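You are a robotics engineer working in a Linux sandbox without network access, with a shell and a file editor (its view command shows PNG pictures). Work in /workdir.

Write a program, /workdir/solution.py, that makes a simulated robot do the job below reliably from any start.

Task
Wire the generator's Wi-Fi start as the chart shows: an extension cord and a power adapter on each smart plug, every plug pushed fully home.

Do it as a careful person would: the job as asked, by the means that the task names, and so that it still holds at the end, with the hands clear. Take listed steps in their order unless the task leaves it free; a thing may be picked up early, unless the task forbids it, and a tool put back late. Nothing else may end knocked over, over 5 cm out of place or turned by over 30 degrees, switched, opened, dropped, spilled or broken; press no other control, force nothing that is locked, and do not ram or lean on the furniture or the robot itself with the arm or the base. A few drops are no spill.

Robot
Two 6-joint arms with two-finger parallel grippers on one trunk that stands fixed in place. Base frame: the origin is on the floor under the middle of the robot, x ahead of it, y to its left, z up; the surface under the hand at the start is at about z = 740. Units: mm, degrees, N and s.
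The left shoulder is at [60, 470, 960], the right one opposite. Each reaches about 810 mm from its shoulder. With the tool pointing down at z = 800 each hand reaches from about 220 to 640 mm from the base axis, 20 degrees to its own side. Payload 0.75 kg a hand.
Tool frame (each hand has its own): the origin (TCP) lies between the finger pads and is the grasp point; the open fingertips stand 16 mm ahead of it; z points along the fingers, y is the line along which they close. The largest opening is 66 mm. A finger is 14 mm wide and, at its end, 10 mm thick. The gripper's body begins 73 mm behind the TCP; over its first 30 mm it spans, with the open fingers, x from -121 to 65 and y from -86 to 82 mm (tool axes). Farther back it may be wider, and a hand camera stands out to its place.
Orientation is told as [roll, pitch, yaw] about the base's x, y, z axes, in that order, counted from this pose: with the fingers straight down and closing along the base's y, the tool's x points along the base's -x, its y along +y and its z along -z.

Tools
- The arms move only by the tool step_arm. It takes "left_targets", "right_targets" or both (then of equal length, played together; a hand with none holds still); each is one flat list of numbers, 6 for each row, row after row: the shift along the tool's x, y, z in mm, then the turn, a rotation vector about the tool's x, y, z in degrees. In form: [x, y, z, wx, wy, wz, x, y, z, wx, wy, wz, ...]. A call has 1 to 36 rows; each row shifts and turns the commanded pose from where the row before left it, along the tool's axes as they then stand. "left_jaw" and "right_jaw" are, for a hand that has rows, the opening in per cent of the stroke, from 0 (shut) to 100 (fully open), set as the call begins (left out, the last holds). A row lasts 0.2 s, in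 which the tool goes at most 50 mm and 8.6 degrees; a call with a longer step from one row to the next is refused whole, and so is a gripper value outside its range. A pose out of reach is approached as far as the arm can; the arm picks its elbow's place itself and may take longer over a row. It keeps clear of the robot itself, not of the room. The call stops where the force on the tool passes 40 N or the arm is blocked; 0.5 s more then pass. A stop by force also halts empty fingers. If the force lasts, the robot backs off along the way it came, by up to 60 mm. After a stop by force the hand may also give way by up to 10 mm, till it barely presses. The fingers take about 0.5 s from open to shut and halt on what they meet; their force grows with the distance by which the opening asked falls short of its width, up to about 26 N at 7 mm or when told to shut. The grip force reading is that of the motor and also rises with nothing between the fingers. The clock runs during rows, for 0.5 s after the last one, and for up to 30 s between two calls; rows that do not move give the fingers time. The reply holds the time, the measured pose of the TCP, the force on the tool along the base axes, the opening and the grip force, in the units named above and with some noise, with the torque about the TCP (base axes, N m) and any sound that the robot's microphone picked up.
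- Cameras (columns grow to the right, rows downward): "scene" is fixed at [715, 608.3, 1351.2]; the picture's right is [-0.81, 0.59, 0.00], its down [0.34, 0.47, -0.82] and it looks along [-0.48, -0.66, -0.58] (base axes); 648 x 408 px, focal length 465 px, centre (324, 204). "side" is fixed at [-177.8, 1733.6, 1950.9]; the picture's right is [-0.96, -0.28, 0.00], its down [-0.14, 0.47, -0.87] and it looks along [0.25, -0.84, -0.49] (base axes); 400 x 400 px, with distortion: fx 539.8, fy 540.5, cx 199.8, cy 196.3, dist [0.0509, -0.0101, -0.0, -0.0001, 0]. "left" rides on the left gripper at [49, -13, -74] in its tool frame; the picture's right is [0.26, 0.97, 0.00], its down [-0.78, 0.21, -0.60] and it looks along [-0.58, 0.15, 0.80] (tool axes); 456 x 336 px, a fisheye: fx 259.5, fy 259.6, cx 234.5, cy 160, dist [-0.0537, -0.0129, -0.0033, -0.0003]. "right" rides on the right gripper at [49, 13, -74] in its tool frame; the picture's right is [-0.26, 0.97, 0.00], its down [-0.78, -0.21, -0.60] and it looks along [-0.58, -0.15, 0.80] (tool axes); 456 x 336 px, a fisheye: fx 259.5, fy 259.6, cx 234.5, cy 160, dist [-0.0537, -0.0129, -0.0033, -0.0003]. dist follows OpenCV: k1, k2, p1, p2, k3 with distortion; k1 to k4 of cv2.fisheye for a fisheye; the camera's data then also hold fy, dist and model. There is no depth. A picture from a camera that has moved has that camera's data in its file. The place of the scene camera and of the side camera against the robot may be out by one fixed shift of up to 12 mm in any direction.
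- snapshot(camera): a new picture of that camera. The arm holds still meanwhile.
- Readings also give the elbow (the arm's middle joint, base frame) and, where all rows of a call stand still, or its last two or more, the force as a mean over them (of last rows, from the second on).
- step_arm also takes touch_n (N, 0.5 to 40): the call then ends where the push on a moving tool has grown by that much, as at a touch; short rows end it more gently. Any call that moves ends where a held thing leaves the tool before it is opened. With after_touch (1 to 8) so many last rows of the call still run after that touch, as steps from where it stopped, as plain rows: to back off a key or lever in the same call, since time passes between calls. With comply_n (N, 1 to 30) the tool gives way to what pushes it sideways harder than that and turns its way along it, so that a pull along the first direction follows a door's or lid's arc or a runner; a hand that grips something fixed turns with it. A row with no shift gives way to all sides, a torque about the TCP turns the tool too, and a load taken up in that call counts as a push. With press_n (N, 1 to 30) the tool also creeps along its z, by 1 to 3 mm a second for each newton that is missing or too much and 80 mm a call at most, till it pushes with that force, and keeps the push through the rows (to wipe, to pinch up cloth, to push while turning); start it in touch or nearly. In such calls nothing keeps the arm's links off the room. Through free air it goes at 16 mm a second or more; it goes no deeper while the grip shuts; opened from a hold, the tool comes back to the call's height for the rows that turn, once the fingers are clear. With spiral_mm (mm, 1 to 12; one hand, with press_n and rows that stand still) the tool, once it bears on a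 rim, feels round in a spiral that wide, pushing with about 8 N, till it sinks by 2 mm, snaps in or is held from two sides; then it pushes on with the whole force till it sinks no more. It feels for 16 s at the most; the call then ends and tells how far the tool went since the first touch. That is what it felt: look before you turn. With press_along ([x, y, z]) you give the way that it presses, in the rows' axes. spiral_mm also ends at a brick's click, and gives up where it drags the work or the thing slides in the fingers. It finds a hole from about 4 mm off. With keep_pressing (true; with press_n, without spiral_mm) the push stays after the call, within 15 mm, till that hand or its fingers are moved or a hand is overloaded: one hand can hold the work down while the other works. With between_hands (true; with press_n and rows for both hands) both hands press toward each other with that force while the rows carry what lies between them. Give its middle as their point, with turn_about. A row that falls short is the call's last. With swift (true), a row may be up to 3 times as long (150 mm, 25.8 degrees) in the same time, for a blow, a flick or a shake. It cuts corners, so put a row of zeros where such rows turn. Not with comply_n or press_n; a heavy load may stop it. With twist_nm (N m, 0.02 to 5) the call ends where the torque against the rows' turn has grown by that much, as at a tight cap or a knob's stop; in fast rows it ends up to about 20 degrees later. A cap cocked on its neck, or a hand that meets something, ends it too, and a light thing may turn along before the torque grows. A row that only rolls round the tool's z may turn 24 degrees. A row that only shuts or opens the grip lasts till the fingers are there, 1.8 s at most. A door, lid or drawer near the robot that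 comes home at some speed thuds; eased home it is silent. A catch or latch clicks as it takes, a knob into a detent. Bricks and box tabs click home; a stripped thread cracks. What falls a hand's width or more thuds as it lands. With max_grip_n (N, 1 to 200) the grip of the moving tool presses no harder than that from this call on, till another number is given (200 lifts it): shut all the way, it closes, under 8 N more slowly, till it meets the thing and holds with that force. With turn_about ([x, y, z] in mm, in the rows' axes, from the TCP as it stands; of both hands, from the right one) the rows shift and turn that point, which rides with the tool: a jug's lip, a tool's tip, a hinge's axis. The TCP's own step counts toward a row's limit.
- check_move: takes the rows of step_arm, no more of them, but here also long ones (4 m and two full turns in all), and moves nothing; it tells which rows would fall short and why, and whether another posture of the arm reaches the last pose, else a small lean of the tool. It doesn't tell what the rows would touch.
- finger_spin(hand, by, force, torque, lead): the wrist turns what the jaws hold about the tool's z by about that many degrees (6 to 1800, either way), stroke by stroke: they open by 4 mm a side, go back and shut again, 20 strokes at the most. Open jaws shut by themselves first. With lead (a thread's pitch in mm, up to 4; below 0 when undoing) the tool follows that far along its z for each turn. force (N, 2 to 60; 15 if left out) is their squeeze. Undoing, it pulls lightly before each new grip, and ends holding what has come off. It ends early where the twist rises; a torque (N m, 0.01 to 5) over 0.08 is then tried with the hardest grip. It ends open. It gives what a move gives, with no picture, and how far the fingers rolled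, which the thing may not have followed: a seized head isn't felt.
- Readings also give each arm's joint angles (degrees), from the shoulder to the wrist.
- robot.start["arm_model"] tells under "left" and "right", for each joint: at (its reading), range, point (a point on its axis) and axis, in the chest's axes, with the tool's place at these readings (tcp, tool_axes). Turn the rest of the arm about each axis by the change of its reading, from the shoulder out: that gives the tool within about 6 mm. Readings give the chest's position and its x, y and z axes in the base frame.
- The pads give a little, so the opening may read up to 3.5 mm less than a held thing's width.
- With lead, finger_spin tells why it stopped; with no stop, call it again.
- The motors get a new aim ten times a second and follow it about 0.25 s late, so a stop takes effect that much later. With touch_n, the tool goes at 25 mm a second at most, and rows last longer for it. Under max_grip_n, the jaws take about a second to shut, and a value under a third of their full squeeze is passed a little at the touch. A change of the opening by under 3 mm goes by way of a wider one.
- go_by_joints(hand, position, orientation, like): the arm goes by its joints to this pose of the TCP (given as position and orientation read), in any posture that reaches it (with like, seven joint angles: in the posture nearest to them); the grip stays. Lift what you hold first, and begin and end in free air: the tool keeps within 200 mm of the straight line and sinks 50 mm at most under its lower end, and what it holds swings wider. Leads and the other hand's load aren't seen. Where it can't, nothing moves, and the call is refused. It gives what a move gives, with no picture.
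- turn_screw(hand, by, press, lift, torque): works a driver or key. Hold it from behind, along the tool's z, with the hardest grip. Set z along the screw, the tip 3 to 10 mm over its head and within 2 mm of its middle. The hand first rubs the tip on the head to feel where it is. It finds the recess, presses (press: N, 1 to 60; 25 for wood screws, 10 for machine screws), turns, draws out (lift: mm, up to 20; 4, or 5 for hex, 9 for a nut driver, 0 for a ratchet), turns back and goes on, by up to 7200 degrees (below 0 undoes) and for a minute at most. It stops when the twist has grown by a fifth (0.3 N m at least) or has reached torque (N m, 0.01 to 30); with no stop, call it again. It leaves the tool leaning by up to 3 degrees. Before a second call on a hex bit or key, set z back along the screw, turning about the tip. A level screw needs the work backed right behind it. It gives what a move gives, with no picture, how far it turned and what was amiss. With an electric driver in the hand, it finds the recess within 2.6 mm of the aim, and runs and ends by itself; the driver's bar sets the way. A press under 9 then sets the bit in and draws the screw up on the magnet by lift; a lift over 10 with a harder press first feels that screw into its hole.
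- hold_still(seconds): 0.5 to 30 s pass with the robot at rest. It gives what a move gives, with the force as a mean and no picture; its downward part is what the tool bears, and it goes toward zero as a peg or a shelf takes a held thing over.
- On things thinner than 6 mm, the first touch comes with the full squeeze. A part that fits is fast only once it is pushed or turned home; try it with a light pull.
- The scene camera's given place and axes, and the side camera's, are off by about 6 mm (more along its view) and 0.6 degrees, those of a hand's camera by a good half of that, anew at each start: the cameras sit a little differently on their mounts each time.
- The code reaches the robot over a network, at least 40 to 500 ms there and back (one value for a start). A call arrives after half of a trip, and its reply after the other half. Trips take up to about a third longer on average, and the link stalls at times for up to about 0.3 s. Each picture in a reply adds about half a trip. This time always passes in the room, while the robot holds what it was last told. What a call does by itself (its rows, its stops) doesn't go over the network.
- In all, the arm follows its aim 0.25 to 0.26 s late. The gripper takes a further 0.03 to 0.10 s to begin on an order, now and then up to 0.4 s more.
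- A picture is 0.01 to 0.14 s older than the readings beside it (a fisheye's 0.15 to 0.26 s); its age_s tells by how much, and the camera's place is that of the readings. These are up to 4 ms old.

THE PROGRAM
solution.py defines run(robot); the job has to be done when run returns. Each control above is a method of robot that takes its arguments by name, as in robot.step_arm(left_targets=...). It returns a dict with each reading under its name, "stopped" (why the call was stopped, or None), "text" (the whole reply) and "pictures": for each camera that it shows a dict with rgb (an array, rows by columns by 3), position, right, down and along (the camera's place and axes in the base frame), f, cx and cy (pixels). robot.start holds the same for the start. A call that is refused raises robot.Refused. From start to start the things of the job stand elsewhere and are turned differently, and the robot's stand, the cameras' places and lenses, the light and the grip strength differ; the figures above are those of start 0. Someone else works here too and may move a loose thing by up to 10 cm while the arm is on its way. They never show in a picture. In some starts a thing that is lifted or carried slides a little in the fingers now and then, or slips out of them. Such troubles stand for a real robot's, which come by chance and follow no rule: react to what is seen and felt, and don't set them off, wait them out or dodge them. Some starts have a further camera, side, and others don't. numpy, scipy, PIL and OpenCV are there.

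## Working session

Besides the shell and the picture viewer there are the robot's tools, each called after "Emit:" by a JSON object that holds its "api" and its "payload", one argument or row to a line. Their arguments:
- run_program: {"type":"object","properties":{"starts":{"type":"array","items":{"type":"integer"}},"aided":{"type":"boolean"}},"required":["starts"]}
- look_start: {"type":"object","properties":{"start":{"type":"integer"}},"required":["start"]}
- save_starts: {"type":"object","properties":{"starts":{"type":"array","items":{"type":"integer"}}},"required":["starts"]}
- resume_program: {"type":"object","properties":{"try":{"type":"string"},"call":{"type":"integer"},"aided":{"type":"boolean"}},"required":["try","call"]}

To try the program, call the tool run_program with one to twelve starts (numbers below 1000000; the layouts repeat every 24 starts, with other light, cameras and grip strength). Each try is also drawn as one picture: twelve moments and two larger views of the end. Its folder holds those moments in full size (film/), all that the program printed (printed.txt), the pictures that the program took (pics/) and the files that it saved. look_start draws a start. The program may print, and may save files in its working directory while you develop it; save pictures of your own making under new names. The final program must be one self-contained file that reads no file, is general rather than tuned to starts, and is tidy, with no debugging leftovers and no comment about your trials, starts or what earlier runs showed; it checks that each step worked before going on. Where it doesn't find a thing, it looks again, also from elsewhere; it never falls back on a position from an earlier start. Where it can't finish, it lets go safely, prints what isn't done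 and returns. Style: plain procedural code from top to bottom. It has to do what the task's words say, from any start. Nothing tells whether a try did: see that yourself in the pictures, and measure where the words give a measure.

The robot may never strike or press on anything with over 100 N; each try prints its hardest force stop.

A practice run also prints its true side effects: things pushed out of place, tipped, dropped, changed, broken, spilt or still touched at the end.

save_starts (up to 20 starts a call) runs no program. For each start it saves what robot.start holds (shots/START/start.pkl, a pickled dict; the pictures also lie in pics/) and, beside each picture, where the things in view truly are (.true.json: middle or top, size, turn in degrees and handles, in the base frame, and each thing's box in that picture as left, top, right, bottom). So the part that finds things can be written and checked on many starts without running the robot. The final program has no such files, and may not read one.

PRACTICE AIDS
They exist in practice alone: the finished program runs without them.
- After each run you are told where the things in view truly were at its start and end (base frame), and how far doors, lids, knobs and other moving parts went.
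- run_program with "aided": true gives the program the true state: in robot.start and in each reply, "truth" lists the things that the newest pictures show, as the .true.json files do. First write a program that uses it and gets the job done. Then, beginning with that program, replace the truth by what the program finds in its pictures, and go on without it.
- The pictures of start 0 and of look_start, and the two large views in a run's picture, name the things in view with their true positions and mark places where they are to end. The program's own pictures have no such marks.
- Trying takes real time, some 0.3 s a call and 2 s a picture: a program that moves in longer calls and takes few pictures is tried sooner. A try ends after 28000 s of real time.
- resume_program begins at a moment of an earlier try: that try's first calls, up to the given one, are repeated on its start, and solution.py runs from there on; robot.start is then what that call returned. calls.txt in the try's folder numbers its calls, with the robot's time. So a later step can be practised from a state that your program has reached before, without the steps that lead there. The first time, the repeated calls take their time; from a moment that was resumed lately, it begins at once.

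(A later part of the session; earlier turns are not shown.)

```bash
cd /workdir && cat src/h_handle.py
```

```text
# ---------------------------------------------------------------- picking up and putting down

# The fingers lean toward the thing's x axis turned by facing and swing; the pads meet it at point, where it is
# width across; the fingertips stay above the bench by clear.
Grasp = namedtuple('Grasp', 'point width facing swing tilt clear cost')
PADS = {'cord': ((-14, 0), 26.6, 2.), 'barrel': ((-12, 0), 12.6, 1.5),
        'smart plug': ((-18.5, 5.1), 61.7, 3.), 'adapter': ((-18, 0), 55.4, 3.)}


def working_grasps(name, facing=0):
    """The grasps that leave a thing's mating face free and in the camera's sight."""
    point, width, clear = PADS[family(name)]
    swings = {'barrel': (0, 5, -5, 10, -10), 'cord': (0, 4, -4)}.get(family(name), (0,))
    return [Grasp(point, width, facing, swing, tilt, clear, abs(swing) * width / 300 + cost)
            for tilt, cost in {35: 0, 32: .15, 39: .15, 43: .4, 29.5: .45}.items() for swing in swings]


def carrying_grasps(name):
    """The grasps that serve just to move a thing: also by its tail or cord, or across its faces beside the prongs."""
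    point, width, clear = PADS[family(name)]
    holds = [(point, width, 0, clear, 0)] + {
        'cord': [((-40, 0), 17, 0, 3, .3), ((-75, 0), 8, 0, 1.5, .8), ((-105, 0), 8, 0, 1.5, 1)], 'barrel': [],
        'smart plug': [((-18.5, 22), 37.1, 90, 9, .1), ((-18.5, -19), 37.1, 90, 9, .2)],
        'adapter': [((-18, y), 35.9, 90, 9, .2) for y in (-20, 20)]}[family(name)]
    return [Grasp(point, width, facing + flip, swing, tilt, clear, cost + abs(tilt) / 150 + abs(swing) / 40)
            for point, width, facing, clear, cost in holds if not facing or len(members(name)) == 1 for flip in (0, 180)
            for swing in ((0, 12, -12) if width < 40 else (0,)) for tilt in (0, 12, -12, 24, -24, 35, -35, -43, -50)]


def grasp_opening(grasp):
    spare = 20 if grasp.facing % 180 else max(10.5, -.3 * grasp.point[0])
    return min(round(grasp.width + spare + abs(grasp.swing) / 4), STROKE)


def grasp_pose(name, T, grasp):
    """The tool's pose for a grasp on a thing that lies at T."""
    up = T[:3, 2] * np.sign(T[2, 2]) if family(name) in ('smart plug', 'adapter') else np.array((0, 0, 1.))
    side = np.cross(up, T[:3, 0]) / length(np.cross(up, T[:3, 0]))
    frame = pose(carry(T, (*grasp.point, 0)), np.c_[T[:3, 0], side, np.cross(T[:3, 0], side)])
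    tilt = np.radians(grasp.tilt)
    reach = (SHAPES[kind_of(name)]['rest'] - grasp.clear - 7 * abs(np.sin(tilt))) / np.cos(tilt)
    return frame @ leaning((0, 0, 0), grasp.facing + grasp.swing, grasp.tilt) @ pose((0, 0, reach - 16))


def downward(T):
    """The way to come down to a grasp so that the camera keeps the thing in sight."""
    way = T[:3, :3] @ (-.574, 0, .819) - (0, 0, 1)
    return way / length(way)


def hovering(T, height):
    return pose(height * downward(T) / downward(T)[2]) @ T


def grasp_ease(hand, name, T, grasp, room):
    goal = grasp_pose(name, T, grasp)
    return ease(hand, [goal, hovering(goal, 25), hovering(goal, 50)], hand_points(grasp_opening(grasp)), room, floor=-6)


def best_grasps(hands, name, grasps, room, least):
    """The hands and grasps that can take a thing where it lies with the least ease given, the best first."""
    rated = [(grasp_ease(hand, name, PLACES[name], grasp, room), hand, grasp) for hand in hands for grasp in grasps]
    return [choice[1:] for choice in sorted(rated, key=lambda choice: choice[2].cost - choice[0]) if choice[0] > least]


def places_near(name, T, turns):
    """Flat poses for a thing round about a pose, each with how far off it is, the nearest first."""
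    shifts = np.arange(-200, 201, 20)
    shape = SHAPES[kind_of(name)]
    centre = middle(shape, np.eye(4)) * (1, 1, 0)
    x, y, _ = carry(T, centre)
    for way, dx, dy, yaw in sorted((np.hypot(dx, dy) + abs(yaw), dx, dy, yaw)
                                   for dx, dy, yaw in product(shifts, shifts, turns)):
        place = pose((x + dx, y + dy, BENCH + shape['rest']), (0, 0, heading(T) + yaw)) @ pose(-centre)
        if 265 < x + dx < 580 and -420 < y + dy < 330 and tethered(name, place):
            yield way, place


def graspable(hand, name, grasps):
    """A test of places: could the hand take the thing there, even if its cord springs it round a little?"""
    room = obstacles([name])
    springs = [(0, .6)] + [(yaw, 0) for yaw in (12, -12) if family(name) == 'cord']
    return lambda T: any(all(grasp_ease(hand, name, T @ pose(rotation=(0, 0, yaw)), grasp, room) > least
                             for yaw, least in springs) for grasp in grasps)


def free_place(hand, name, grasp, suits):
    """The nearest place that passes a test, where a hand can lay a thing clear of others."""
    room, body = obstacles([name]), load_points(name)
    start = solve(hand, grasp_pose(name, PLACES[name], grasp))
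    corded = any(family(other) == 'cord' for other, _ in members(name))
    turns = (0, 15, -15, 30, -30) + (() if corded else (60, -60, 90, -90, 135, -135, 180))
    best, least = None, np.inf
    for way, T in places_near(name, PLACES[name], turns):
        if way > least:
            break
        gap = clearance(carry(T, body), room)
        cost = way + 4 * max(30 - gap, 0)
        if (gap > 8 and cost < least and suits(T) and grasp_ease(hand, name, T, grasp, room) > .15
                and abs(solve(hand, grasp_pose(name, T, grasp)) - start).max() < 200):
            best, least = T, cost
    return best


def sight(hand, name, radius, least):
    """Looks at a thing from close by and notes where it lies."""
    view, shape = look(hand), shape_of(name)
    round_shape = family(name) in ('cord', 'barrel')
    turns = [(roll, 0, yaw) for yaw in ((-8, 0, 8) if radius > 10 else (0,))
             for roll in ((0, 90) if family(name) == 'cord' and radius > 10 else (0,))]
    found = refine(view, shape, PLACES[name], radius, (6, 6, 3, 8 if round_shape else 2, 3, 6), turns)
    if found['match'] < (least if colour_share(view, shape, found['T']) > .5 else .75):
        raise Trouble(f'the {name} is not where it was')
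    note_place(name, grounded(shape, found))


def take(hand, name, grasp, working):
    """Comes down on a thing, guided by the camera, shuts the fingers and lifts it."""
    def goal():
        return grasp_pose(name, PLACES[name], grasp)

    over = 2 * SHAPES[kind_of(name)]['rest'] - grasp.clear + 4
    room_to_err = np.clip((grasp_opening(grasp) - grasp.width) / 6, .8, 2)
    travel(hand, hovering(goal(), over + 30), **jaw(hand, grasp_opening(grasp)))
    sight(hand, name, 30, .55 if working else .4)
    for attempt in range(8):
        run_up(hand, hovering(goal(), over), downward(goal()), attempt)
        sight(hand, name, 6, .55 if working else .4)
        miss = offset(inverse(hovering(goal(), over)) @ tool_now(hand))
        if abs(miss[1]) < room_to_err and length(miss[:3]) < 3 and length(miss[3:]) < 3:
            break
    else:
        raise Trouble(f'the hand does not settle over the {name}')
    for _ in range(2):
        drive({hand: onward(hand, goal())}, pace=8)
        if tool_now(hand)[2, 3] < goal()[2, 3] + 2.5 or force_now(hand)[2] > 7:
            break
    tips = carry(tool_now(hand), [(0, side * (opening_now(hand) / 2 + 2), 16) for side in (1, -1)])
    if length(tool_now(hand)[:3, 3] - goal()[:3, 3]) < 13:
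        grip(hand, 0)
    if length(tool_now(hand)[:3, 3] - goal()[:3, 3]) > 6.5 or opening_now(hand) > grasp.width + (2 if working else 10):
        SNAGS.extend(tips)
        raise Trouble(f'something is in the way at the {name}')
    flat = pose((0, 0, 0), (0 if PLACES[name][2, 2] > 0 or family(name) != 'smart plug' else 180, 0, 0))
    inside = inverse(grasp_pose(name, flat, grasp._replace(swing=0))) @ flat
    if family(name) == 'cord' and working and 18 < opening_now(hand) < 23:
        inside = inside @ pose(rotation=(90, 0, 0))
    elif opening_now(hand) < grasp.width - (4 if working else grasp.width / 2):
        raise Trouble(f'the fingers did not shut squarely on the {name}')
    ARMS[hand].update(holds=name, grasp=inside, hold=grasp._replace(swing=0))
    go_straight(hand, hovering(tool_now(hand), 30))


def held_pose(hand):
    return tool_now(hand) @ ARMS[hand]['grasp']


def held_shape(hand, host=None):
    """The shape of what a hand holds. Over a box its prongs look dark instead of bright."""
    shape = shape_of(ARMS[hand]['holds'])
    return {**shape, 'solids': [(solid, 'black' if mix == 'white' and host in FIXTURES else mix)
                                for solid, mix in shape['solids']]}


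def check_grasp(hand, host=None):
    """Measures how the thing sits in the fingers, and that it still sits well.
    At the host it has been measured before, and is taken to have shifted only if that clearly fits better."""
    arm, view, shape = ARMS[hand], look(hand), held_shape(hand, host)
    found = refine(view, shape, held_pose(hand), 16, (4, 4, 4, 2, 2, 2))
    if host:
        steady = refine(view, shape, held_pose(hand), 0, (2, 2, 1, 1, 1, 1))
        found = steady if steady['match'] > found['match'] - .08 else found
    if found['match'] < (.3 if host else .5):
        raise Trouble(f'the {arm["holds"]} is not seen in the fingers')
    arm['grasp'] = arm['mount'] @ found['T']
    pads = carry(inverse(arm['grasp']), (0, 0, 8))
    lean = np.degrees(np.arcsin(abs(arm['grasp'][2, 0])))
    if abs(pads[0] - arm['hold'].point[0]) > 7 or length(pads[1:] - (arm['hold'].point[1], 0)) > 9 or not 25 < lean < 52:
        raise Trouble(f'the {arm["holds"]} has shifted in the fingers')


def let_go(hand):
    """Opens the fingers and draws the hand back."""
    arm = ARMS[hand]
    if arm['holds'] and arm['holds'] not in SEATS:
        note_place(arm['holds'], held_pose(hand))
    arm['holds'] = None
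    grip(hand, opening_now(hand) + 12)
    T = tool_now(hand)
    go_straight(hand, raised(T @ pose((0, 0, -25)), 25))


def put_down(hand, T):
    arm = ARMS[hand]
    goal = grasp_pose(arm['holds'], T, arm['hold'])
    travel(hand, hovering(goal, 25), pace=25)
    go_straight(hand, goal, pace=8)
    let_go(hand)


def lay_down(hand):
    """Puts what the hand holds on the nearest free place; a smart plug where it can be taken for its next joint."""
    name, grasp = ARMS[hand]['holds'], ARMS[hand]['hold']
    note_place(name, held_pose(hand))
    joined = [family(other) for other, _ in members(name)]
    tests = [lambda T: True]
    if joined[0] == 'smart plug' and len(joined) < 3:
        taker, facing = ('right', 0) if 'adapter' in joined else ('left', 180)
        tests.insert(0, graspable(taker, name, working_grasps(name, facing)[:1]))
    for suits in tests:
        place = free_place(hand, name, grasp, suits)
        if place is not None:
            return put_down(hand, place)
    raise Trouble(f'there is no room for the {name}')


def fetch(movers, name, suits, slack_mm, seen_by=None):
    """Moves a thing, with one of the given hands, to a place that passes a test; tells whether it could."""
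    for mover, grasp in best_grasps(movers, name, carrying_grasps(name), obstacles([name], shrink=slack_mm), 0)[:12:2]:
        place = free_place(mover, name, grasp, suits)
        if place is not None:
            park(OTHER[mover])
            if mover != seen_by:
                find(mover, name)
            take(mover, name, grasp, False)
            put_down(mover, place)
            if mover != seen_by:
                park(mover)
            return True
    return False


def hand_over(hand, name):
    """If this hand cannot even lift a thing, has the other lay it where it can."""
    grasps = carrying_grasps(name)
    plain = [grasp for grasp in grasps if grasp.tilt in (0, 35) and grasp.cost < .25]
    return (not best_grasps([hand], name, grasps, obstacles([name], shrink=8), 0)
            and fetch([OTHER[hand]], name, graspable(hand, name, plain), 8))


def make_way(name):
    """Moves aside a loose neighbour that keeps the hands from a thing; tells whether it could."""
    others = [other for other in PLACES if ' ' in other and other != name and other not in SEATS]
    for other in sorted(others, key=lambda other: length(PLACES[other][:3, 3] - PLACES[name][:3, 3]))[:3]:
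        solid = np.array([walls(carry(T, bounds(kind_of(member)))) for member, T in members(other)])
        for _, grasp in best_grasps(SIDE, name, carrying_grasps(name), obstacles([name, other], shrink=1), 0)[:1]:
            needed = carry(grasp_pose(name, PLACES[name], grasp), hand_points(grasp_opening(grasp)))

            def aside(T):
                return clearance(carry(inverse(T), needed), solid) > 15

            if not aside(PLACES[other]) and fetch(SIDE, other, aside, 8):
                return True
    return False


def within_reach(hand, name, facing=0):
    """Finds a thing and, if need be, moves it until a working grasp is possible; returns that grasp."""
    grasps = working_grasps(name, facing)
    busy = [other for other in SIDE if ARMS[other]['holds']]
    for _ in range(6):
        find(hand, name)
        for slack_mm, least in ((0, .15), (8, 0)):
            choices = best_grasps([hand], name, grasps, obstacles([name], busy, slack_mm), least)
            if choices:
                return choices[0][1]
            if not busy and fetch(SIDE, name, graspable(hand, name, grasps[:1]), slack_mm, hand):
                break
        else:
            if busy or not (hand_over(hand, name) or make_way(name)):
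                break
    raise Trouble(f'the {name} is out of reach')


def pick(hand, name, facing=0):
    take(hand, name, within_reach(hand, name, facing), True)
    check_grasp(hand)
```

```bash
cd /workdir && cat src/i_insert.py src/j_run.py
```

```text
# ---------------------------------------------------------------- plugging in
# A seat is the held thing's pose in its host's axes once it is home. The host is a box, or is held by the other hand.
# The link is the host's pose as the cameras measured it, in the axes of the hand that holds it or else of the base.

def holders(host):
    return [hand for hand in SIDE if ARMS[hand]['holds'] == host]


def anchor(host):
    return next((tool_now(hand) for hand in holders(host)), np.eye(4))


def prong_length(hand):
    return max(solid[:, 0].max() for solid, _ in SHAPES[kind_of(ARMS[hand]['holds'])]['solids'])


def prong_tips(hand, home):
    """How deep the prongs are in, and how far off the middle."""
    return carry(inverse(home) @ held_pose(hand), (prong_length(hand), 0, 0))


def backed_off(hand, home, gap):
    """The tool's pose with the held thing this far short of home."""
    return home @ pose((-gap, 0, 0)) @ inverse(ARMS[hand]['grasp'])


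def measure(hand, host, link, unsure=False):
    """Looks at the held thing and its host together; renews the grasps and returns the link."""
    hands = [hand] + holders(host)
    views = [look(looker) for looker in hands]
    shapes = [held_shape(hand, host), shape_of(host)]
    if host in FIXTURES:
        outside = max(carry(inverse(link), held_pose(hand)[:3, 3])[2], .5)
        shapes[0]['solids'] = [(np.minimum(solid, (outside, 99, 99)), mix) for solid, mix in shapes[0]['solids']]
    priors = ([inverse(held_pose(hand)) @ anchor(host) @ link]
              + [inverse(ARMS[looker]['mount']) @ ARMS[looker]['grasp'] for looker in hands])
    starts = [pose((shift, 0, 0)) @ priors[0] for shift in ((0, -4, 4) if unsure else (0,))]
    if unsure and host in FIXTURES:
        found = refine(views[0], shapes[1], link, 28, (4, 4, 4, 2, 2, 2), covering=covers(shapes[0], priors[1]))
        starts = [inverse(priors[1]) @ found['T']]
    spreads = [(4, 3, 3, 1.5, 1.5, 1.5)] + [(1, 1, .3, .3, .3, .3) if host in FIXTURES else (1, 1, 1, 2, 2, 2)] * len(hands)
    poses, matches = max((fit_pair(views, shapes, [start] + priors[1:], priors, spreads) for start in starts),
                         key=lambda result: sum(result[1][1::2]))
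    for looker, T in zip(hands, poses[1:]):
        ARMS[looker]['grasp'] = ARMS[looker]['mount'] @ T
    link = inverse(anchor(host)) @ held_pose(hand) @ poses[0]
    astray = any(length(link[:3, 3] - ARMS[holder]['grasp'][:3, 3]) > 10 for holder in holders(host))
    if astray or min(matches[::2]) < .3 or max(matches[1::2]) < .35:
        raise Trouble(f'the {ARMS[hand]["holds"]} is not seen at the {host}')
    return link


def enter(hand, host, seat, link):
    """Lines the prongs up before their holes and slips them in with little force.
    Prongs that miss skid over the face, so the next try starts from the other side of the holes."""
    spots_to_try = [(0, 0), (0, 0), (0, 0), (0, .9), (0, -.9), (.7, .3), (-.7, .3), (0, 1.8), (0, -1.8),
                    (.7, -.7), (-.7, -.7), (0, 2.7), (0, -2.7)]
    skids, aside = [], np.array((0, .6 * (host in FIXTURES)))
    for attempt in range(45):
        home = anchor(host) @ link @ seat @ pose((0, *aside))
        run_up(hand, backed_off(hand, home, prong_length(hand) + (1.8 if attempt else 3.5)), home[:3, 0], attempt)
        link = measure(hand, host, link)
        home = anchor(host) @ link @ seat
        depth, *start = prong_tips(hand, home)
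        if length(start - aside) > 1 or length(angles(inverse(home) @ held_pose(hand))) > 3:
            continue
        for way, force in ((2 - depth, 5), (2, 0)):
            aims = onward(hand, pose(home[:3, 0] * way) @ tool_now(hand))
            drive({hand: aims + [aims[-1] + give(hand, home[:3, 3], force * home[:3, 0])]}, pace=1.5)
            link = measure(hand, host, link)
            depth, *end = prong_tips(hand, anchor(host) @ link @ seat)
            if depth > 1.9:
                return link
            if depth < .6:
                break
        go_straight(hand, pose(-4 * home[:3, 0]) @ tool_now(hand), pace=4)
        skids.append(np.subtract(end, start))
        if len(skids) == len(spots_to_try):
            break
        aside = np.clip(spots_to_try[len(skids)] - np.mean(skids, axis=0) * (.5, .9)[len(skids) % 2], -3.5, 3.5)
    raise Trouble(f'the {ARMS[hand]["holds"]} does not enter the {host}')


def push(hand, host, seat, link, most):
    """Pushes along the prongs, harder step by step, until they snap home."""
    braced = {holder: joints_now(holder) for holder in holders(host)}
    for force in (6, *range(12, most + 1, 3)):
        home = anchor(host) @ link @ seat
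        way, point = home[:3, 0], home[:3, 3]
        gap = prong_length(hand) - prong_tips(hand, home)[0]
        if 'snap' in HEARD or gap < -4 or max(length(force_now(either)) for either in SIDE) > 33:
            break
        goal = backed_off(hand, home, gap - 1)
        q = solve(hand, goal)
        aims = {holder: [aim_for(holder, joints) + give(holder, point, -force * way)]
                for holder, joints in braced.items()}
        aims[hand] = [aim_for(hand, q, np.clip((solve(hand, pose(way) @ goal) - q) / .03, -1, 1))
                      + give(hand, point, force * way)]
        drive(aims, pace=2.5)


def push_home(hand, host, seat, link):
    """Pushes until the held thing is heard or seen to be home, easing off and lining it up anew in between."""
    name = ARMS[hand]['holds']
    LOOSE.add(name)
    gaps = []
    for most in (30, 42, 48, 48):
        attempt_to(push, hand, host, seat, link, most)
        attempt_to(relax, [hand] + holders(host))
        if 'snap' not in HEARD:
            with suppress(Trouble):
                link = measure(hand, host, link)
                gaps.append(prong_length(hand) - prong_tips(hand, anchor(host) @ link @ seat)[0])
        if 'snap' in HEARD or len(gaps) > 2 and max(gaps[-2:]) < 1.3:
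            LOOSE.discard(name)
            return


def insert(hand, host, seat):
    """From just before its host, puts the held thing in."""
    for holder in [hand] + holders(host):
        check_grasp(holder, host)
    link = next((ARMS[holder]['grasp'] for holder in holders(host)), PLACES[host])
    go_straight(hand, backed_off(hand, anchor(host) @ link @ seat, prong_length(hand) + 9))
    HEARD.discard('snap')
    push_home(hand, host, seat, enter(hand, host, seat, measure(hand, host, link, True)))


def box_seat(hand, box, label):
    """Of the ways in which the held thing fits a box's socket, the one that the hand takes most freely."""
    room, points = obstacles(), hand_points(round(opening_now(hand)) + 12)
    rolls = range(0, 360, 15 if box == 'relay' else 180)
    seats = [pose((0, SOCKET_GAP * (1 if label == 'STOP' else -1), 0), turn((0, 0, roll)) @ turn((0, 90, 0)))
             for roll in rolls]

    def freedom(seat):
        poses = [backed_off(hand, PLACES[box] @ seat, gap) for gap in (9, 45)]
        return ease(hand, poses, points, room) + min(slack(solve(hand, T)) for T in poses) / 100

    seat = max(seats, key=freedom)
    if freedom(seat) < 0:
        raise Trouble(f'the hand cannot reach {label} on the {box}')
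    return seat


def leave_in_box(hand, box, seat):
    arm = ARMS[hand]
    SEATS[arm['holds']] = box, seat
    RELEASES[arm['holds']] = tool_now(hand), {key: arm[key] for key in ('holds', 'grasp', 'hold')}
    note_place(box, PLACES[box])
    let_go(hand)


def plug_into_box(name, box, label):
    hand = FIXTURES[box]
    park(OTHER[hand])
    pick(hand, name)
    seat = box_seat(hand, box, label)
    travel(hand, backed_off(hand, PLACES[box] @ seat, 40), pace=25)
    insert(hand, box, seat)
    leave_in_box(hand, box, seat)


def check_plug(name):
    """Takes hold of a plug in a box again, and pushes it home if it has come up. If it is gone, so is its seat."""
    (box, seat), (T, holding) = SEATS[name], RELEASES[name]
    hand = FIXTURES[box]
    park(OTHER[hand])
    travel(hand, T @ pose((0, 0, -45)), **jaw(hand, holding['hold'].width + 16))
    go_straight(hand, T, pace=8)
    grip(hand, 0)
    del SEATS[name]
    if opening_now(hand) < holding['hold'].width * .6:
        raise Trouble(f'the {name} has come out of the {box}')
    ARMS[hand].update(holding)
    HEARD.discard('snap')
    link, depth = held_pose(hand) @ inverse(seat), 0
    with suppress(Trouble):
        check_grasp(hand, box)
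        link = measure(hand, box, PLACES[box], True)
        depth = prong_tips(hand, link @ seat)[0]
    if name in LOOSE or depth < prong_length(hand) - 1:
        push_home(hand, box, seat, link)
    leave_in_box(hand, box, seat)


def meeting(host, seat):
    """The seat, or its upside down twin, and the tools' poses for joining what the hands hold.
    They meet low and close to where the host lay, so that a cord keeps its shape."""
    def tools(place, roll, seat):
        T = place @ pose(rotation=(roll, 0, 0))
        return {'left': T @ inverse(ARMS['left']['grasp'] @ seat), 'right': T @ inverse(ARMS['right']['grasp'])}

    roll, seat = min(product(range(0, 360, 45), (seat, seat @ pose(rotation=(180, 0, 0)))),
                     key=lambda choice: max(T[2, 2] for T in tools(np.eye(4), *choice).values()))
    room, points = obstacles(), {hand: laden_points(hand) for hand in SIDE}
    near = PLACES[host] @ seat @ pose((-35, 0, 0))
    shifts = range(-180, 181, 30)
    places = sorted(product(shifts, shifts, (0, 20, 40, 70, 100), range(54, 127, 12)),
                    key=lambda place: length((place[0], place[1], 2 * place[2], 2.5 * (place[3] - heading(near)))))
    for least in (.7, .1):
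        for x, y, z, yaw in places:
            poses = tools(pose((near[0, 3] + x, near[1, 3] + y, BENCH + 50 + z), (0, 0, yaw)), roll, seat)
            away = pose(turn((0, 0, yaw)) @ (-40, 0, 0)) @ poses['right']
            if (tethered(ARMS['right']['holds'], poses['right'] @ ARMS['right']['grasp'])
                    and ease('right', [poses['right'], away], points['right'], room, 10) > least
                    and ease('left', [poses['left']], points['left'], room, 10) > least):
                return seat, poses['left'], away
    raise Trouble('the hands have no room to meet')


def stand_by(other):
    """Lifts the right hand just clear of where the left has to go. Farther back it would run over its lead."""
    x, y, _ = tool_now('right')[:3, 3]
    edge = carry(other, hand_points(STROKE))[:, 1].min()
    travel('right', leaning((np.clip(x, 330, 500), min(y, edge - 90), BENCH + 80), 90, 35), pace=25)


def join(host, facing, name, seat):
    """Plugs a thing, with the right hand, into a host in the left, and lays both down by the smart plug."""
    park('right')
    grasp = within_reach('left', host, facing)
    park('left')
    pick('right', name)
    stand_by(grasp_pose(host, PLACES[host], grasp))
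    pick('left', host, facing)
    seat, left, right = meeting(host, seat)
    travel('left', left, pace=25)
    relax(['left'])
    travel('right', right, pace=25)
    insert('right', host, seat)
    if family(host) == 'smart plug':
        keeper, SEATS[name] = 'left', (host, seat)
    else:
        keeper, SEATS[host] = 'right', (name, inverse(seat))
    let_go(OTHER[keeper])
    if keeper == 'right':
        plug = host.replace('socket', 'plug')
        glance('left', plug, PLACES[plug][:3, 3], distance=230)
    park(OTHER[keeper])
    lay_down(keeper)


# ---------------------------------------------------------------- the job

ROUNDS = 2


def free_hand(hand):
    """Draws a hand back, lays down what it still holds and takes it clear."""
    if ARMS[hand]['holds'] in set(PLACES) - set(SEATS) and opening_now(hand) > 6:
        go_straight(hand, pose(-25 * held_pose(hand)[:3, 0]) @ tool_now(hand))
        lay_down(hand)
    elif ARMS[hand]['holds'] or tool_now(hand)[2, 3] < BENCH + 80:
        let_go(hand)
    park(hand)


def recover():
    attempt_to(relax, SIDE)
    for hand in ('right', 'left'):
        if not any(attempt_to(free_hand, hand) for _ in range(3)):
            attempt_to(let_go, hand)


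def check_plugs():
    """Goes over the loose plugs in the boxes; over all of them if one was heard to come out."""
    doubtful = [name for name in RELEASES if name in SEATS and (name in LOOSE or 'pop' in HEARD)]
    HEARD.discard('pop')
    for name in doubtful:
        if not attempt_to(check_plug, name):
            recover()


def run(robot):
    if not survey(begin(robot)):
        print('Nothing is wired: not all parts were found.')
        return
    jobs = {f'{label} barrel': (plug_into_box, f'{label} barrel', 'relay', label) for label in ('START', 'STOP')}
    chains = [('START', 'green', 'green smart plug'), ('STOP', 'orange', 'red smart plug')]
    for label, colour, smart in chains:
        jobs[f'{label} adapter'] = (join, smart, 180, f'{label} adapter', pose((-37.1, 0, 0)))
        jobs[f'{colour} socket'] = (join, f'{colour} socket', 0, smart, pose(rotation=(0, 0, 180)))
    for label, colour, _ in chains[::-1]:
        jobs[f'{colour} plug'] = (plug_into_box, f'{colour} plug', 'outlet', label)
    for _ in range(ROUNDS):
        for name, (job, *arguments) in jobs.items():
            SNAGS.clear()
            for _ in range(3):
                if name not in SEATS and not attempt_to(job, *arguments):
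                    recover()
        check_plugs()
    recover()
    missing = [name for name in jobs if name not in SEATS or (LOOSE & {name, SEATS[name][0]})]
    print('Not plugged in: ' + ', '.join(missing) + '.' if missing else 'Everything is plugged in.')
```

```bash
cd /workdir && cat src/b_shapes.py src/d_detect.py; cat hook.py t.py; cat ed.py; cat s16.py
```

```text
# ---------------------------------------------------------------- the things, in mm
# A shape is a set of convex solids and flat marks, with spots that show (1) or lack (-1) a material when it lies flat.
# A connector's x axis points the way it is pushed in (a socket's: the way it faces) from the middle of its
# mating face. A box's z axis points out of its sockets.

def corners(wide, high, radius):
    """Outline of a rectangle with rounded corners, from its half sizes."""
    arc = np.radians(np.linspace(0, 90, 5))
    return np.array([(sx * (wide - radius) + radius * np.cos(a), sy * (high - radius) + radius * np.sin(a))
                     for k, (sx, sy) in enumerate([(1, 1), (-1, 1), (-1, -1), (1, -1)]) for a in arc + k * np.pi / 2])


def loft(*sections):
    """A solid through cross sections (x, half width, half height, corner radius)."""
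    return np.array([(x, y, z) for x, *size in sections for y, z in corners(*size)])


def block(low, high, radius):
    """A box with rounded edges."""
    middle, half = np.add(low, high) / 2, np.subtract(high, low) / 2
    return middle + loft(*[(way * (half[0] - radius + radius * np.sin(a)), half[1] - cut, half[2] - cut, radius - cut)
                           for way in (-1, 1) for a in np.radians([0, 30, 60, 85])
                           for cut in [radius * (1 - np.cos(a))]])


def rod(*sections):
    return loft(*[(x, radius, radius, radius - .01) for x, radius in sections])


def patch(x0, x1, y0, y1, z):
    return np.array([(x0, y0, z), (x1, y0, z), (x1, y1, z), (x0, y1, z)], float)


def plate(y, *size):
    return np.c_[corners(*size) + (0, y), np.zeros(20)]


def spots(material, sign, xs, ys, z):
    return [((x, y, z), material, sign) for x in xs for y in ys]


def slots(x, way):
    return [(np.array([(x, y - 1.3, -3.9), (x, y + 1.3, -3.9), (x, y + 1.3, 3.9), (x, y - 1.3, 3.9)])[::way], 'hole')
            for y in (-6.35, 6.35)]


BLADES = [(patch(0, 15.2, y - .8, y + .8, 3.15), 'white') for y in (-6.35, 6.35)]
SOCKET_GAP = 31.1


def cord_end(mix, prongs):
    body = loft((0, 12.2, 9.65, 4.3), (-1.1, 13.3, 10.75, 5.4), (-19.7, 13.25, 10.15, 4.8), (-31.1, 9.7, 8.1, 5.45))
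    tail = loft((-31.1, 9.85, 8.7, 5.45), (-51.4, 6, 6, 5.99))
    return {'solids': [(body, mix), (tail, mix), (rod((-50, 4), (-60, 5)), None)] + (BLADES if prongs else []),
            'marks': [] if prongs else slots(0, 1), 'rest': 10.5,
            'spots': spots(mix, 1, (-4, -11, -18, -25), (-7, 0, 7), 3) + spots(mix, 1, (-32, -39, -46), (0,), 3)
            + spots(mix, -1, (-4, -18), (-20, 20), 3) + spots(mix, -1, (-44, -56), (-14, 14), 3)
            + spots(mix, -1, (8,), (-9, 0, 9), 3)}


def smart_plug(mix):
    body = np.vstack([block((-37.1, -25.8, -15.5), (0, 19.8, 15.85), 2.85),
                      block((-37.1, -23.8, -13.9), (0, 35.95, 9.8), 2.85)])
    return {'solids': [(body, 'white')] + BLADES,
            'marks': [(patch(-34, -3.25, -19.45, 10.2, 15.95), mix)] + slots(-37.1, -1), 'rest': 15.5,
            'spots': spots(mix, 1, (-30, -25, -12, -7), (-15, -5, 6), 15)
            + spots('white', 1, (-30, -18, -7), (15, 22, 29), 15) + spots('bench', 1, (-52, 14), (-18, 22), 0)
            + spots('bench', 1, (-18,), (-38, 48), 0)}


def adapter():
    return {'solids': [(block((-35.9, -27.7, -15), (0, 27.7, 15), 2.4), 'black'),
                       (rod((-35.9, 3.5), (-47, 2.5)), None)] + BLADES, 'marks': [], 'rest': 15.,
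            'spots': spots('black', 1, (-32, -18, -4), (-24, -10, 10, 24), 3) + spots('black', 1, (-42, -47), (0,), 3)
            + spots('black', -1, (-47, 11), (-20, 20), 3) + spots('black', -1, (-28, -8), (-39, 39), 3)
            + spots('black', -1, (8, 13), (0,), 3)}


def barrel():
    body = loft((0, 5.5, 5.5, 2), (-.85, 6.3, 6.3, 2.8), (-25, 6.3, 6.3, 2.8), (-25.85, 5.5, 5.5, 2))
    return {'solids': [(body, 'black'), (rod((-25.85, 3.7), (-37, 2)), 'black'),
                       (rod((0, 1.4), (7.3, 1.4), (8.5, .4)), 'white'), (rod((-36, 1.6), (-43, 2)), None)],
            'marks': [], 'rest': 6.4,
            'spots': spots('black', 1, (-3, -9, -16, -22), (-3, 3), 2) + spots('black', 1, (-29, -34), (0,), 2)
            + spots('black', -1, (-4, -14, -24), (-12, 12), 2) + spots('black', -1, (-36,), (-9, 9), 2)
            + spots('black', -1, (6, 11), (0,), 2)}


def labels(x):
    """START lies toward a box's -y, STOP toward its +y."""
    return [(patch(x, x + 16.85, y - 21.95, y + 21.95, .1), mix)
            for y, mix in ((-SOCKET_GAP, 'green'), (SOCKET_GAP, 'red'))]


def label_spots(x):
    return (spots('green', 1, (x + 2.5, x + 14.5), (-49, -37, -25, -13), 0)
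            + spots('red', 1, (x + 2.5, x + 14.5), (13, 25, 37, 49), 0) + spots('bench', -1, (-15, 20), (-54, 0, 54), 0))


def outlet():
    marks = labels(-40.45)
    for y in (-SOCKET_GAP, SOCKET_GAP):
        marks += [(patch(-3.9, 3.9, y + side - 1.35, y + side + 1.35, 0), 'hole') for side in (-6.35, 6.35)]
        marks += [(plate(y, 16.05, 18.55, 11.65), 'bright')]
    return {'solids': [(block((-44.75, -61.85, -38.2), (28.8, 61.85, .1), 1.1), 'white')], 'marks': marks,
            'rest': 38.2, 'spots': label_spots(-40.45)}


def relay():
    holes = [(plate(y, 3.07, 3.07, 3.06), 'hole') for y in (-SOCKET_GAP, SOCKET_GAP)]
    return {'solids': [(block((-47.5, -62.25, -37.45), (26.95, 62.25, 0), 4.85), 'white')],
            'marks': labels(-39.45) + holes, 'rest': 37.45, 'spots': label_spots(-39.45)}


def chart():
    """The easel, from the middle of its lower front edge."""
    across = range(-195, 196, 30)
    return {'solids': [(np.array([(x, y, z) for x, z in ((0, 0), (153, 265), (193, 0)) for y in (-210., 210)]), None)],
            'marks': [], 'rest': 0.,
            'spots': spots('card', 1, (4,), across, 7) + spots('card', -1, (-7,), across, 0)
            + [spot for z in (7, 40, 80) for spot in spots('card', 1, (.58 * z,), (-203, -190, 190, 203), z)
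               + spots('card', -1, (.58 * z,), (-230, -217, 217, 230), z)]}


def fingers(opening):
    """The two fingers in the tool's axes. Only their tips are matched; the rest just hides things."""
    tip = [(-1.87, .1, 17.02), (8.17, .1, 17.02), (7.62, 2.09, 18.13)]
    waist = [(16, 18.3, -22), (-6.5, 11.35, -22), (-15.7, 3.85, -22), (11.85, 4.9, -22)]
    base = [(-26.3, 6.75, -52), (14, 7.75, -45), (19.7, 26, -40), (-10, 20, -52)]
    root = [(x, y, z) for x, z in ((24, -40), (31, -52), (25, -75), (-20, -75), (-22, -52)) for y in (7, 32)]
    return {'solids': [(np.add(points, (0, opening / 2, 0)) * (1, side, 1), mix) for side in (1, -1)
                       for points, mix in ((tip + waist, 'black'), (waist + base, None), (root, None))], 'marks': []}


SHAPES = {'green socket': cord_end('moss', False), 'green plug': cord_end('moss', True),
          'orange socket': cord_end('orange', False), 'orange plug': cord_end('orange', True),
          'green smart plug': smart_plug('green'), 'red smart plug': smart_plug('red'),
          'adapter': adapter(), 'barrel': barrel(), 'outlet': outlet(), 'relay': relay(), 'chart': chart()}


# ---------------------------------------------------------------- finding shapes on the bench

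BENCH = 740.
CELL = 3.
GRID = np.stack(np.meshgrid(np.arange(150, 801, CELL), np.arange(-600, 541, CELL), indexing='ij'), -1)


def materials(view):
    """For each material, where the picture shows it."""
    if 'materials' not in view:
        r, g, b = cv2.split(np.log(cv2.GaussianBlur(view['rgb'], (0, 0), .6) + .05))
        warm, sunny, light = r - g, g - b, (r + g + b) / 3
        greenish = (sunny - warm > .22) & (warm < -.08) & (sunny > .02)
        plain = (abs(warm) < .16) & (abs(sunny) < .2) & (warm + sunny > -.24)
        view['materials'] = {
            'orange': (warm > .1) & (sunny > .25), 'red': (warm > .22) & (sunny < .25),
            'green': greenish & (g > -.1), 'white': plain & (light > .15),
            'moss': (sunny - warm > .13) & (warm < -.07) & (sunny > .02) & (g < .35),
            'black': (light < -.75) & ~greenish | plain & (light < .25),
            'card': (abs(warm - .03) < .1) & (abs(sunny - .12) < .17) & (light > -.15),
            'bench': (warm + sunny < -.24) & (sunny < -.05) & (light > -.75)}
    return view['materials']


def plan_view(view, material, height):
    """A map of the plane at this height: 1 where it shows the material, -1 where not, 0 where it is out of sight."""
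    if height not in view['maps']:
        seen = carry(inverse(view['camera']), np.dstack([GRID, np.full(GRID.shape[:2], BENCH + height)]))
        pixels = project(view, seen)
        view['maps'][height] = pixels, (sample(view['masked'], pixels) == 0) & (seen[..., 2] > 30)
    pixels, shown = view['maps'][height]
    return np.int8(shown) * (2 * np.int8(sample(np.uint8(materials(view)[material]), pixels)) - 1)


def tally(view, shape, yaws):
    """How well the shape's spots agree with the picture, from -1 to 1, for each yaw and cell of the grid."""
    pad = int(max(length(point) for point, _, _ in shape['spots']) / CELL) + 2
    planes = {key: np.pad(plan_view(view, key[0], key[1] + shape['rest']), pad)
              for key in {(material, point[2]) for point, material, _ in shape['spots']}}
    scores = np.zeros((len(yaws), *GRID.shape[:2]), np.int8)
    for score, yaw in zip(scores, yaws):
        R = turn((0, 0, yaw))
        for point, material, sign in shape['spots']:
            i, j = np.round((R @ point)[:2] / CELL).astype(int) + pad
            score += sign * planes[material, point[2]][i:i + score.shape[0], j:j + score.shape[1]]
    return scores / np.float32(len(shape['spots']))


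def candidates(view, shape, count):
    """Poses in which the shape may lie, by its colours."""
    yaws = np.arange(0, 360, 10)
    scores = tally(view, shape, yaws)
    for _ in range(count):
        k, i, j = np.unravel_index(np.argmax(scores), scores.shape)
        if scores[k, i, j] < .4:
            return
        yield pose((*GRID[i, j], BENCH + shape['rest']), (0, 0, yaws[k]))
        scores[np.arange(k - 4, k + 5) % len(yaws), max(i - 7, 0):i + 8, max(j - 7, 0):j + 8] = 0


def colour_share(view, shape, T, sign=1):
    """The share of the shape's visible spots of this sign that agree with the picture."""
    chosen = [spot for spot in shape['spots'] if spot[2] == sign and spot[1] != 'bench']
    pixels = project(view, carry(T, np.reshape([point for point, _, _ in chosen], (-1, 3))))
    cols, rows = np.clip(np.round(pixels).astype(int), 0, np.subtract(view['masked'].shape[::-1], 1)).T
    agree = [materials(view)[material][row, col] == (sign > 0)
             for (_, material, _), row, col in zip(chosen, rows, cols) if not view['masked'][row, col]]
    return np.mean(agree) if agree else float(sign < 0)


def refine(view, shape, guess, radius, spread, turns=((0, 0, 0),), covering=()):
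    """The best fit of a shape near a guess in the base frame, searched within a radius in pixels."""
    start = inverse(view['camera']) @ guess
    covering = view['covering'] + list(covering)
    poses = [start @ pose(rotation=vector) for vector in turns]
    if radius:
        poses = search(view, shape, poses, radius, covering, keep=2)
    fits = [fit(view, shape, T, spread, covering) for T in poses]
    best = max(fits, key=lambda found: found['match'], default={'T': start, 'match': 0., 'share': 0.})
    return {**best, 'view': view}


def seen_pose(found):
    return found['view']['camera'] @ found['T']


def grounded(shape, found):
    """A sighting's pose, slid along the line of sight toward the bench by as much as its distance may be wrong."""
    T = seen_pose(found)
    sight = middle(shape, T) - found['view']['camera'][:3, 3]
    height = middle(shape, T)[2] - BENCH - shape['rest']
    return pose(sight * np.clip(height / max(-sight[2], 1), -.04, .025)) @ T


def middle(shape, T):
    return carry(T, shape['solids'][0][0].mean(0) * (1, 1, 0))


def prong_match(found):
    """From -1 to 1: whether a pair of prongs shows in front of a cord's end."""
    covering = found['view']['covering'] + covers(SHAPES['green socket'], found['T'])
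    match, share = edge_equations(found['view'], {'solids': BLADES, 'marks': []}, found['T'], covering, 1.)[2:]
    return np.clip((match - .3) * 4, -1, 1) * share


def mated(found):
    """Whether a cord's end has a smart plug on it."""
    T = seen_pose(found)
    front = inverse(found['view']['camera']) @ pose(T[:3, 3], (0, 0, heading(T) + 180))
    return any(colour_share(found['view'], SHAPES[colour + ' smart plug'], front) > .7 for colour in ('green', 'red'))


def detect(view, shape, round_shape, expected):
    """Fits of the shape where it is expected or its colours suggest it. A round shape may lie on its side or askew."""
    turns = [(roll, 0, yaw) for yaw in (-8, 0, 8) for roll in ((0, 90) if round_shape else (0,))]
    spread = (12, 12, 12, 10, 6, 12) if round_shape else (12, 12, 12, 3, 3, 12)
    about_face = pose(middle(shape, np.eye(4)) * (2, 2, 0), (0, 0, 180))
    results = []
    for guess in [*expected, *candidates(view, shape, 5)]:
        found = refine(view, shape, guess, 8, spread, turns)
        if found['match'] > .45 and not round_shape:
            found = max(found, refine(view, shape, seen_pose(found) @ about_face, 0, spread), key=lambda f: f['match'])
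        if found['match'] > .5 and found['share'] > .55 and colour_share(view, shape, found['T']) > .55:
            sight = seen_pose(found)[:3, 3] - view['camera'][:3, 3]
            steep = min(1, -sight[2] / length(sight) + .2)
            apart = min(1, colour_share(view, shape, found['T'], -1) + .25)
            results.append({**found, 'quality': found['match'] * found['share'] ** .5 * steep * apart})
    return results


# ================= development hook
import pickle, time, sys, traceback
np.set_printoptions(precision=1, suppress=True, linewidth=200)
DEV = {'call': 0, 'depth': 0, 'log': [], 'quiet': 0, 'out': open('trace.txt', 'w', buffering=1), 't0': time.time(), 'states': {}}
def note(*a): print('%4d %5.0f' % (DEV['call'], ROBOT['reply']['time'] if ROBOT else 0), ' ' * DEV['depth'], *a, file=DEV['out'])
class Spy:
    def __init__(s, r): s.r, s.start, s.Refused = r, r.start, r.Refused
    def snapshot(s, **k):
        r = s.r.snapshot(**k); DEV['call'] += 1; DEV['truth'] = r.get('truth'); return r
    def step_arm(s, **k):
        r = s.r.step_arm(**k); DEV['call'] += 1
        extra = [l for l in r['text'].split('\n') if not l.startswith(('time', 'left_', 'right_', 'chest', 'left joints', 'right joints', 'truth', 'stops so far'))]
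        if extra: note('TEXT', extra)
        if DEV.get('loud'):
            ROBOT['reply'] = r
            note('   ', *[f"{h[0]} p{tool_now(h)[:3,3]} F{np.array(r[h+'_force'])} o{r[h+'_opening']}" for h in SIDE if h + '_targets' in k])
        return r
def brief(v):
    if isinstance(v, (dict, list)): return ''
    if isinstance(v, Grasp): return 'G(%s f%d s%d t%d)' % (v.point, v.facing, v.swing, v.tilt)
    if isinstance(v, np.ndarray) and v.shape == (4, 4): return '%s/%.0f' % (v[:3, 3].round(), heading(v))
    return str(v) if isinstance(v, (str, int, bool, float, np.ndarray)) else '.'
def traced(name, loud=False, after=None):
    f = globals()[name]
    def g(*a, **k):
        note(name, *map(brief, a)); DEV['depth'] += 1; was = DEV.get('loud'); DEV['loud'] = loud or was
        try:
            r = f(*a, **k)
            if after: after(r, *a)
            return r
        except Trouble as t:
            if not hasattr(t, 'told'): note('TROUBLE', t); t.told = True
            raise
        finally: DEV['depth'] -= 1; DEV['loud'] = was
    globals()[name] = g
def plain_arms(): return pickle.loads(pickle.dumps({h: {**a, 'hold': tuple(a.get('hold') or ())} for h, a in ARMS.items()}))
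def overlay(view, shape, T, cov):
    e = outline(view, shape, T, cov, spacing=2.5)
    if len(e['pixels']):
        m, c = find_edges(view, e, 1.); view['entry']['dots'].append((np.float32(e['pixels']), (c > .3) & (abs(m) < 1)))
_look, _refine, _fit_pair, _detect = look, refine, fit_pair, detect
def look(hand, picture=None):
    view = _look(hand, picture); f = sys._getframe(1)
    tag = f.f_back.f_code.co_name if f.f_code.co_name[0] == '<' else f.f_code.co_name
    view['entry'] = {'call': DEV['call'], 'hand': hand, 'tag': tag, 'dots': [], 'joints': view['joints'], 'camera': view['camera'], 'truth': DEV.get('truth'),
                     'arms': plain_arms(), 'reply': {k: v for k, v in ROBOT['reply'].items() if k not in ('pictures', 'truth', 'arm_model')}, 'places': dict(PLACES), 'seats': dict(SEATS)}
    DEV['log'].append(view['entry']); return view
def detect(view, shape, *r):
    DEV['quiet'] += 1; R = _detect(view, shape, *r); DEV['quiet'] -= 1
    for f in R: overlay(view, shape, f['T'], view['covering'])
    return R
def refine(view, shape, guess, *a, **k):
    f = _refine(view, shape, guess, *a, **k)
    if not DEV['quiet']:
        if view['entry']['tag'] != 'measure': overlay(view, shape, f['T'], view['covering'])
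        note('fit m%.2f sh%.2f' % (f['match'], f['share']), 'd', offset(inverse(guess) @ seen_pose(f)))
    return f
def fit_pair(views, shapes, poses, priors, spreads, *a):
    P, m = _fit_pair(views, shapes, poses, priors, spreads, *a)
    for k, v in enumerate(views):
        own = P[k + 1]; oth = own @ (inverse(P[0]) if k else P[0])
        overlay(v, shapes[k], own, v['covering'] + (covers(shapes[1 - k], oth) if len(views) > 1 else [])); overlay(v, shapes[1 - k], oth, v['covering'] + covers(shapes[k], own))
        v['entry']['pair'] = (poses, priors, P)
    note('pair', np.round(m, 2).tolist(), 'dX', offset(inverse(priors[0]) @ P[0]), 'slip', *[offset(inverse(a) @ b) for a, b in zip(priors[1:], P[1:])])
    return P, m
_measure = measure
def measure(hand, host, link, *a):
    link = _measure(hand, host, link, *a); home = anchor(host) @ link @ DEV['seat']
    note('tips', prong_tips(hand, home), 'ang', angles(inverse(home) @ held_pose(hand)))
    return link
_insert = insert
def insert(hand, host, seat):
    DEV['seat'] = seat; return _insert(hand, host, seat)
def checkpoint(*a):
    DEV['states'][DEV['call']] = pickle.dumps((PLACES, SEATS, plain_arms())); note('checkpoint')
def restore(robot, folder, call):
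    D = pickle.load(open(f'/workdir/runs/{folder}/log.pkl', 'rb'))
    P, S, A = pickle.loads(D['states'][call]) if call in D['states'] else [(l['places'], l['seats'], l['arms']) for l in D['log'] if l['call'] == call][0]
    for a in A.values(): a['hold'] = a['hold'] and Grasp(*a['hold'])
    PLACES.update(P); SEATS.update(S); ARMS.update(A); DEV['call'] = call
    ROBOT.update(robot=robot, reply=robot.start)
for n in ('recover', 'find', 'fetch', 'make_way', 'hand_over', 'put_down', 'let_go', 'park', 'lay_down', 'sight', 'enter', 'within_reach', 'stand_by'): traced(n)
for n in ('plug_into_box', 'join', 'pick', 'insert'): traced(n, after=checkpoint)
traced('push', True); traced('check_plug')
traced('survey', after=lambda r, *a: (note(r, ARMS['left']['bias'], ARMS['right']['bias'], *[f'{n} {brief(T)}' for n, T in PLACES.items()]), checkpoint()))
traced('take', after=lambda r, h, *a: note('opening', opening_now(h)))
traced('glance'); traced('meeting', after=lambda r, *a: note('meet', brief(r[1]), brief(r[2])))
traced('check_grasp', after=lambda r, h, *a: note('pads', carry(inverse(ARMS[h]['grasp']), (0, 0, 8)), 'lean %.0f' % np.degrees(np.arcsin(ARMS[h]['grasp'][2, 0]))))
_run_up = run_up
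def run_up(hand, T, *d):
    _run_up(hand, T, *d); note('run_up miss', offset(inverse(T) @ tool_now(hand)))
_grip, _onward = grip, onward
def onward(hand, T): DEV['goal'] = T; return _onward(hand, T)
def grip(hand, opening):
    if opening == 0: note('before shutting: miss (base)', tool_now(hand)[:3, 3] - DEV['goal'][:3, 3], 'F', np.array(ROBOT['reply'][hand + '_force']))
    _grip(hand, opening)
def developing(f):
    def g(robot):
        try: f(Spy(robot))
        except Exception: print(traceback.format_exc()[-900:])
        finally:
            note('end: real %.0f s, cpu %.0f s, mem %d' % (time.time() - DEV['t0'], time.process_time(), __import__('resource').getrusage(0).ru_maxrss / 1000))
            pickle.dump({'log': DEV['log'], 'states': DEV['states']}, open('log.pkl', 'wb'))
    return g
ROUNDS = 2
run = developing(run)
def edit(name,*pairs):
    p='/workdir/'+name if '.' in name else __import__('glob').glob(f'/workdir/src/{name}_*.py')[0]; s=open(p).read()
    for a,b in zip(pairs[::2],pairs[1::2]):
        assert s.count(a)==1,(p,s.count(a),a); s=s.replace(a,b)
    open(p,'w').write(s)
exec(open('off.py').read())
L=layouts(); fake(0)
TOOL={}; row=[]
PARK={h:leaning((330, 330 * SIDE[h], 930), -90 * SIDE[h], 35) for h in SIDE}
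def tool_now(h): return TOOL[h]
def opening_now(h): return ARMS[h]['hold'].width if ARMS[h]['holds'] else 66
def travel(h,T,*a,**k): TOOL[h]=T
def find(*a): pass
def glance(*a,**k): pass
def relax(*a): pass
def check_grasp(*a): pass
def insert(hand,host,seat): TOOL[hand]=backed_off(hand,anchor(host)@next((ARMS[h]['grasp'] for h in holders(host)),PLACES[host])@seat,0)
def take(h,n,g,working):
    TOOL[h]=grasp_pose(n,PLACES[n],g); ARMS[h].update(holds=n,grasp=inverse(grasp_pose(n,PLACES[n],g._replace(swing=0)))@PLACES[n],hold=g._replace(swing=0))
    if not working: row.append('fetch %s %s'%(h[0],n))
    elif grasp_ease(h,n,PLACES[n],g,obstacles([n]))<=0: row.append('nudge '+n)
def put_down(h,T):
    n=ARMS[h]['holds']; d=length(T[:2,3]-PLACES[n][:2,3])
    if d>50: row.append('(%s by %d)'%(n,d))
    note_place(n,T); ARMS[h]['holds']=None
def let_go(h): ARMS[h]['holds']=None
_m=meeting
def meeting(host,seat):
    r=_m(host,seat); T=r[1]@ARMS['left']['grasp']; d=T[:3,3]-PLACES[host][:3,3]
    if 'socket' in host and (length(d[:2])>70 or d[2]>65): row.append('meet %s %s'%(host,d.round()))
    return r
ims=[]
for s in eval(sys.argv[1]):
    t0=time.time()
    PLACES.clear(); SEATS.clear(); PLACES.update(L[s][0]); PLACES.setdefault('outlet',pose((0,522,.7))@PLACES['relay']); row.clear(); TOOL.update(PARK)
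    for a in ARMS.values(): a['holds']=None
    a=topview(PLACES,.3)
    jobs = {f'{label} barrel': (plug_into_box, f'{label} barrel', 'relay', label) for label in ('START', 'STOP')}
    chains = [('START', 'green', 'green smart plug'), ('STOP', 'orange', 'red smart plug')]
    for label, colour, smart in chains:
        jobs[f'{label} adapter'] = (join, smart, 180, f'{label} adapter', pose((-37.1, 0, 0)))
        jobs[f'{colour} socket'] = (join, f'{colour} socket', 0, smart, pose(rotation=(0, 0, 180)))
    for label, colour, _ in chains[::-1]:
        jobs[f'{colour} plug'] = (plug_into_box, f'{colour} plug', 'outlet', label)
    for n,(j,*r) in jobs.items():
        try: j(*r)
        except Trouble as t:
            row.append('**%s**'%t)
            for x in ARMS.values(): x['holds']=None
        TOOL.update(PARK)
    print(s,'%.0fs'%(time.time()-t0),'; '.join(row).replace(' smart plug','S').replace('orange','or'),flush=True)
    ims.append(np.vstack([a,topview(PLACES,.3)]))
pickle.dump(ims,open('/tmp/ims%s.pkl'%sys.argv[2],'wb'))
```

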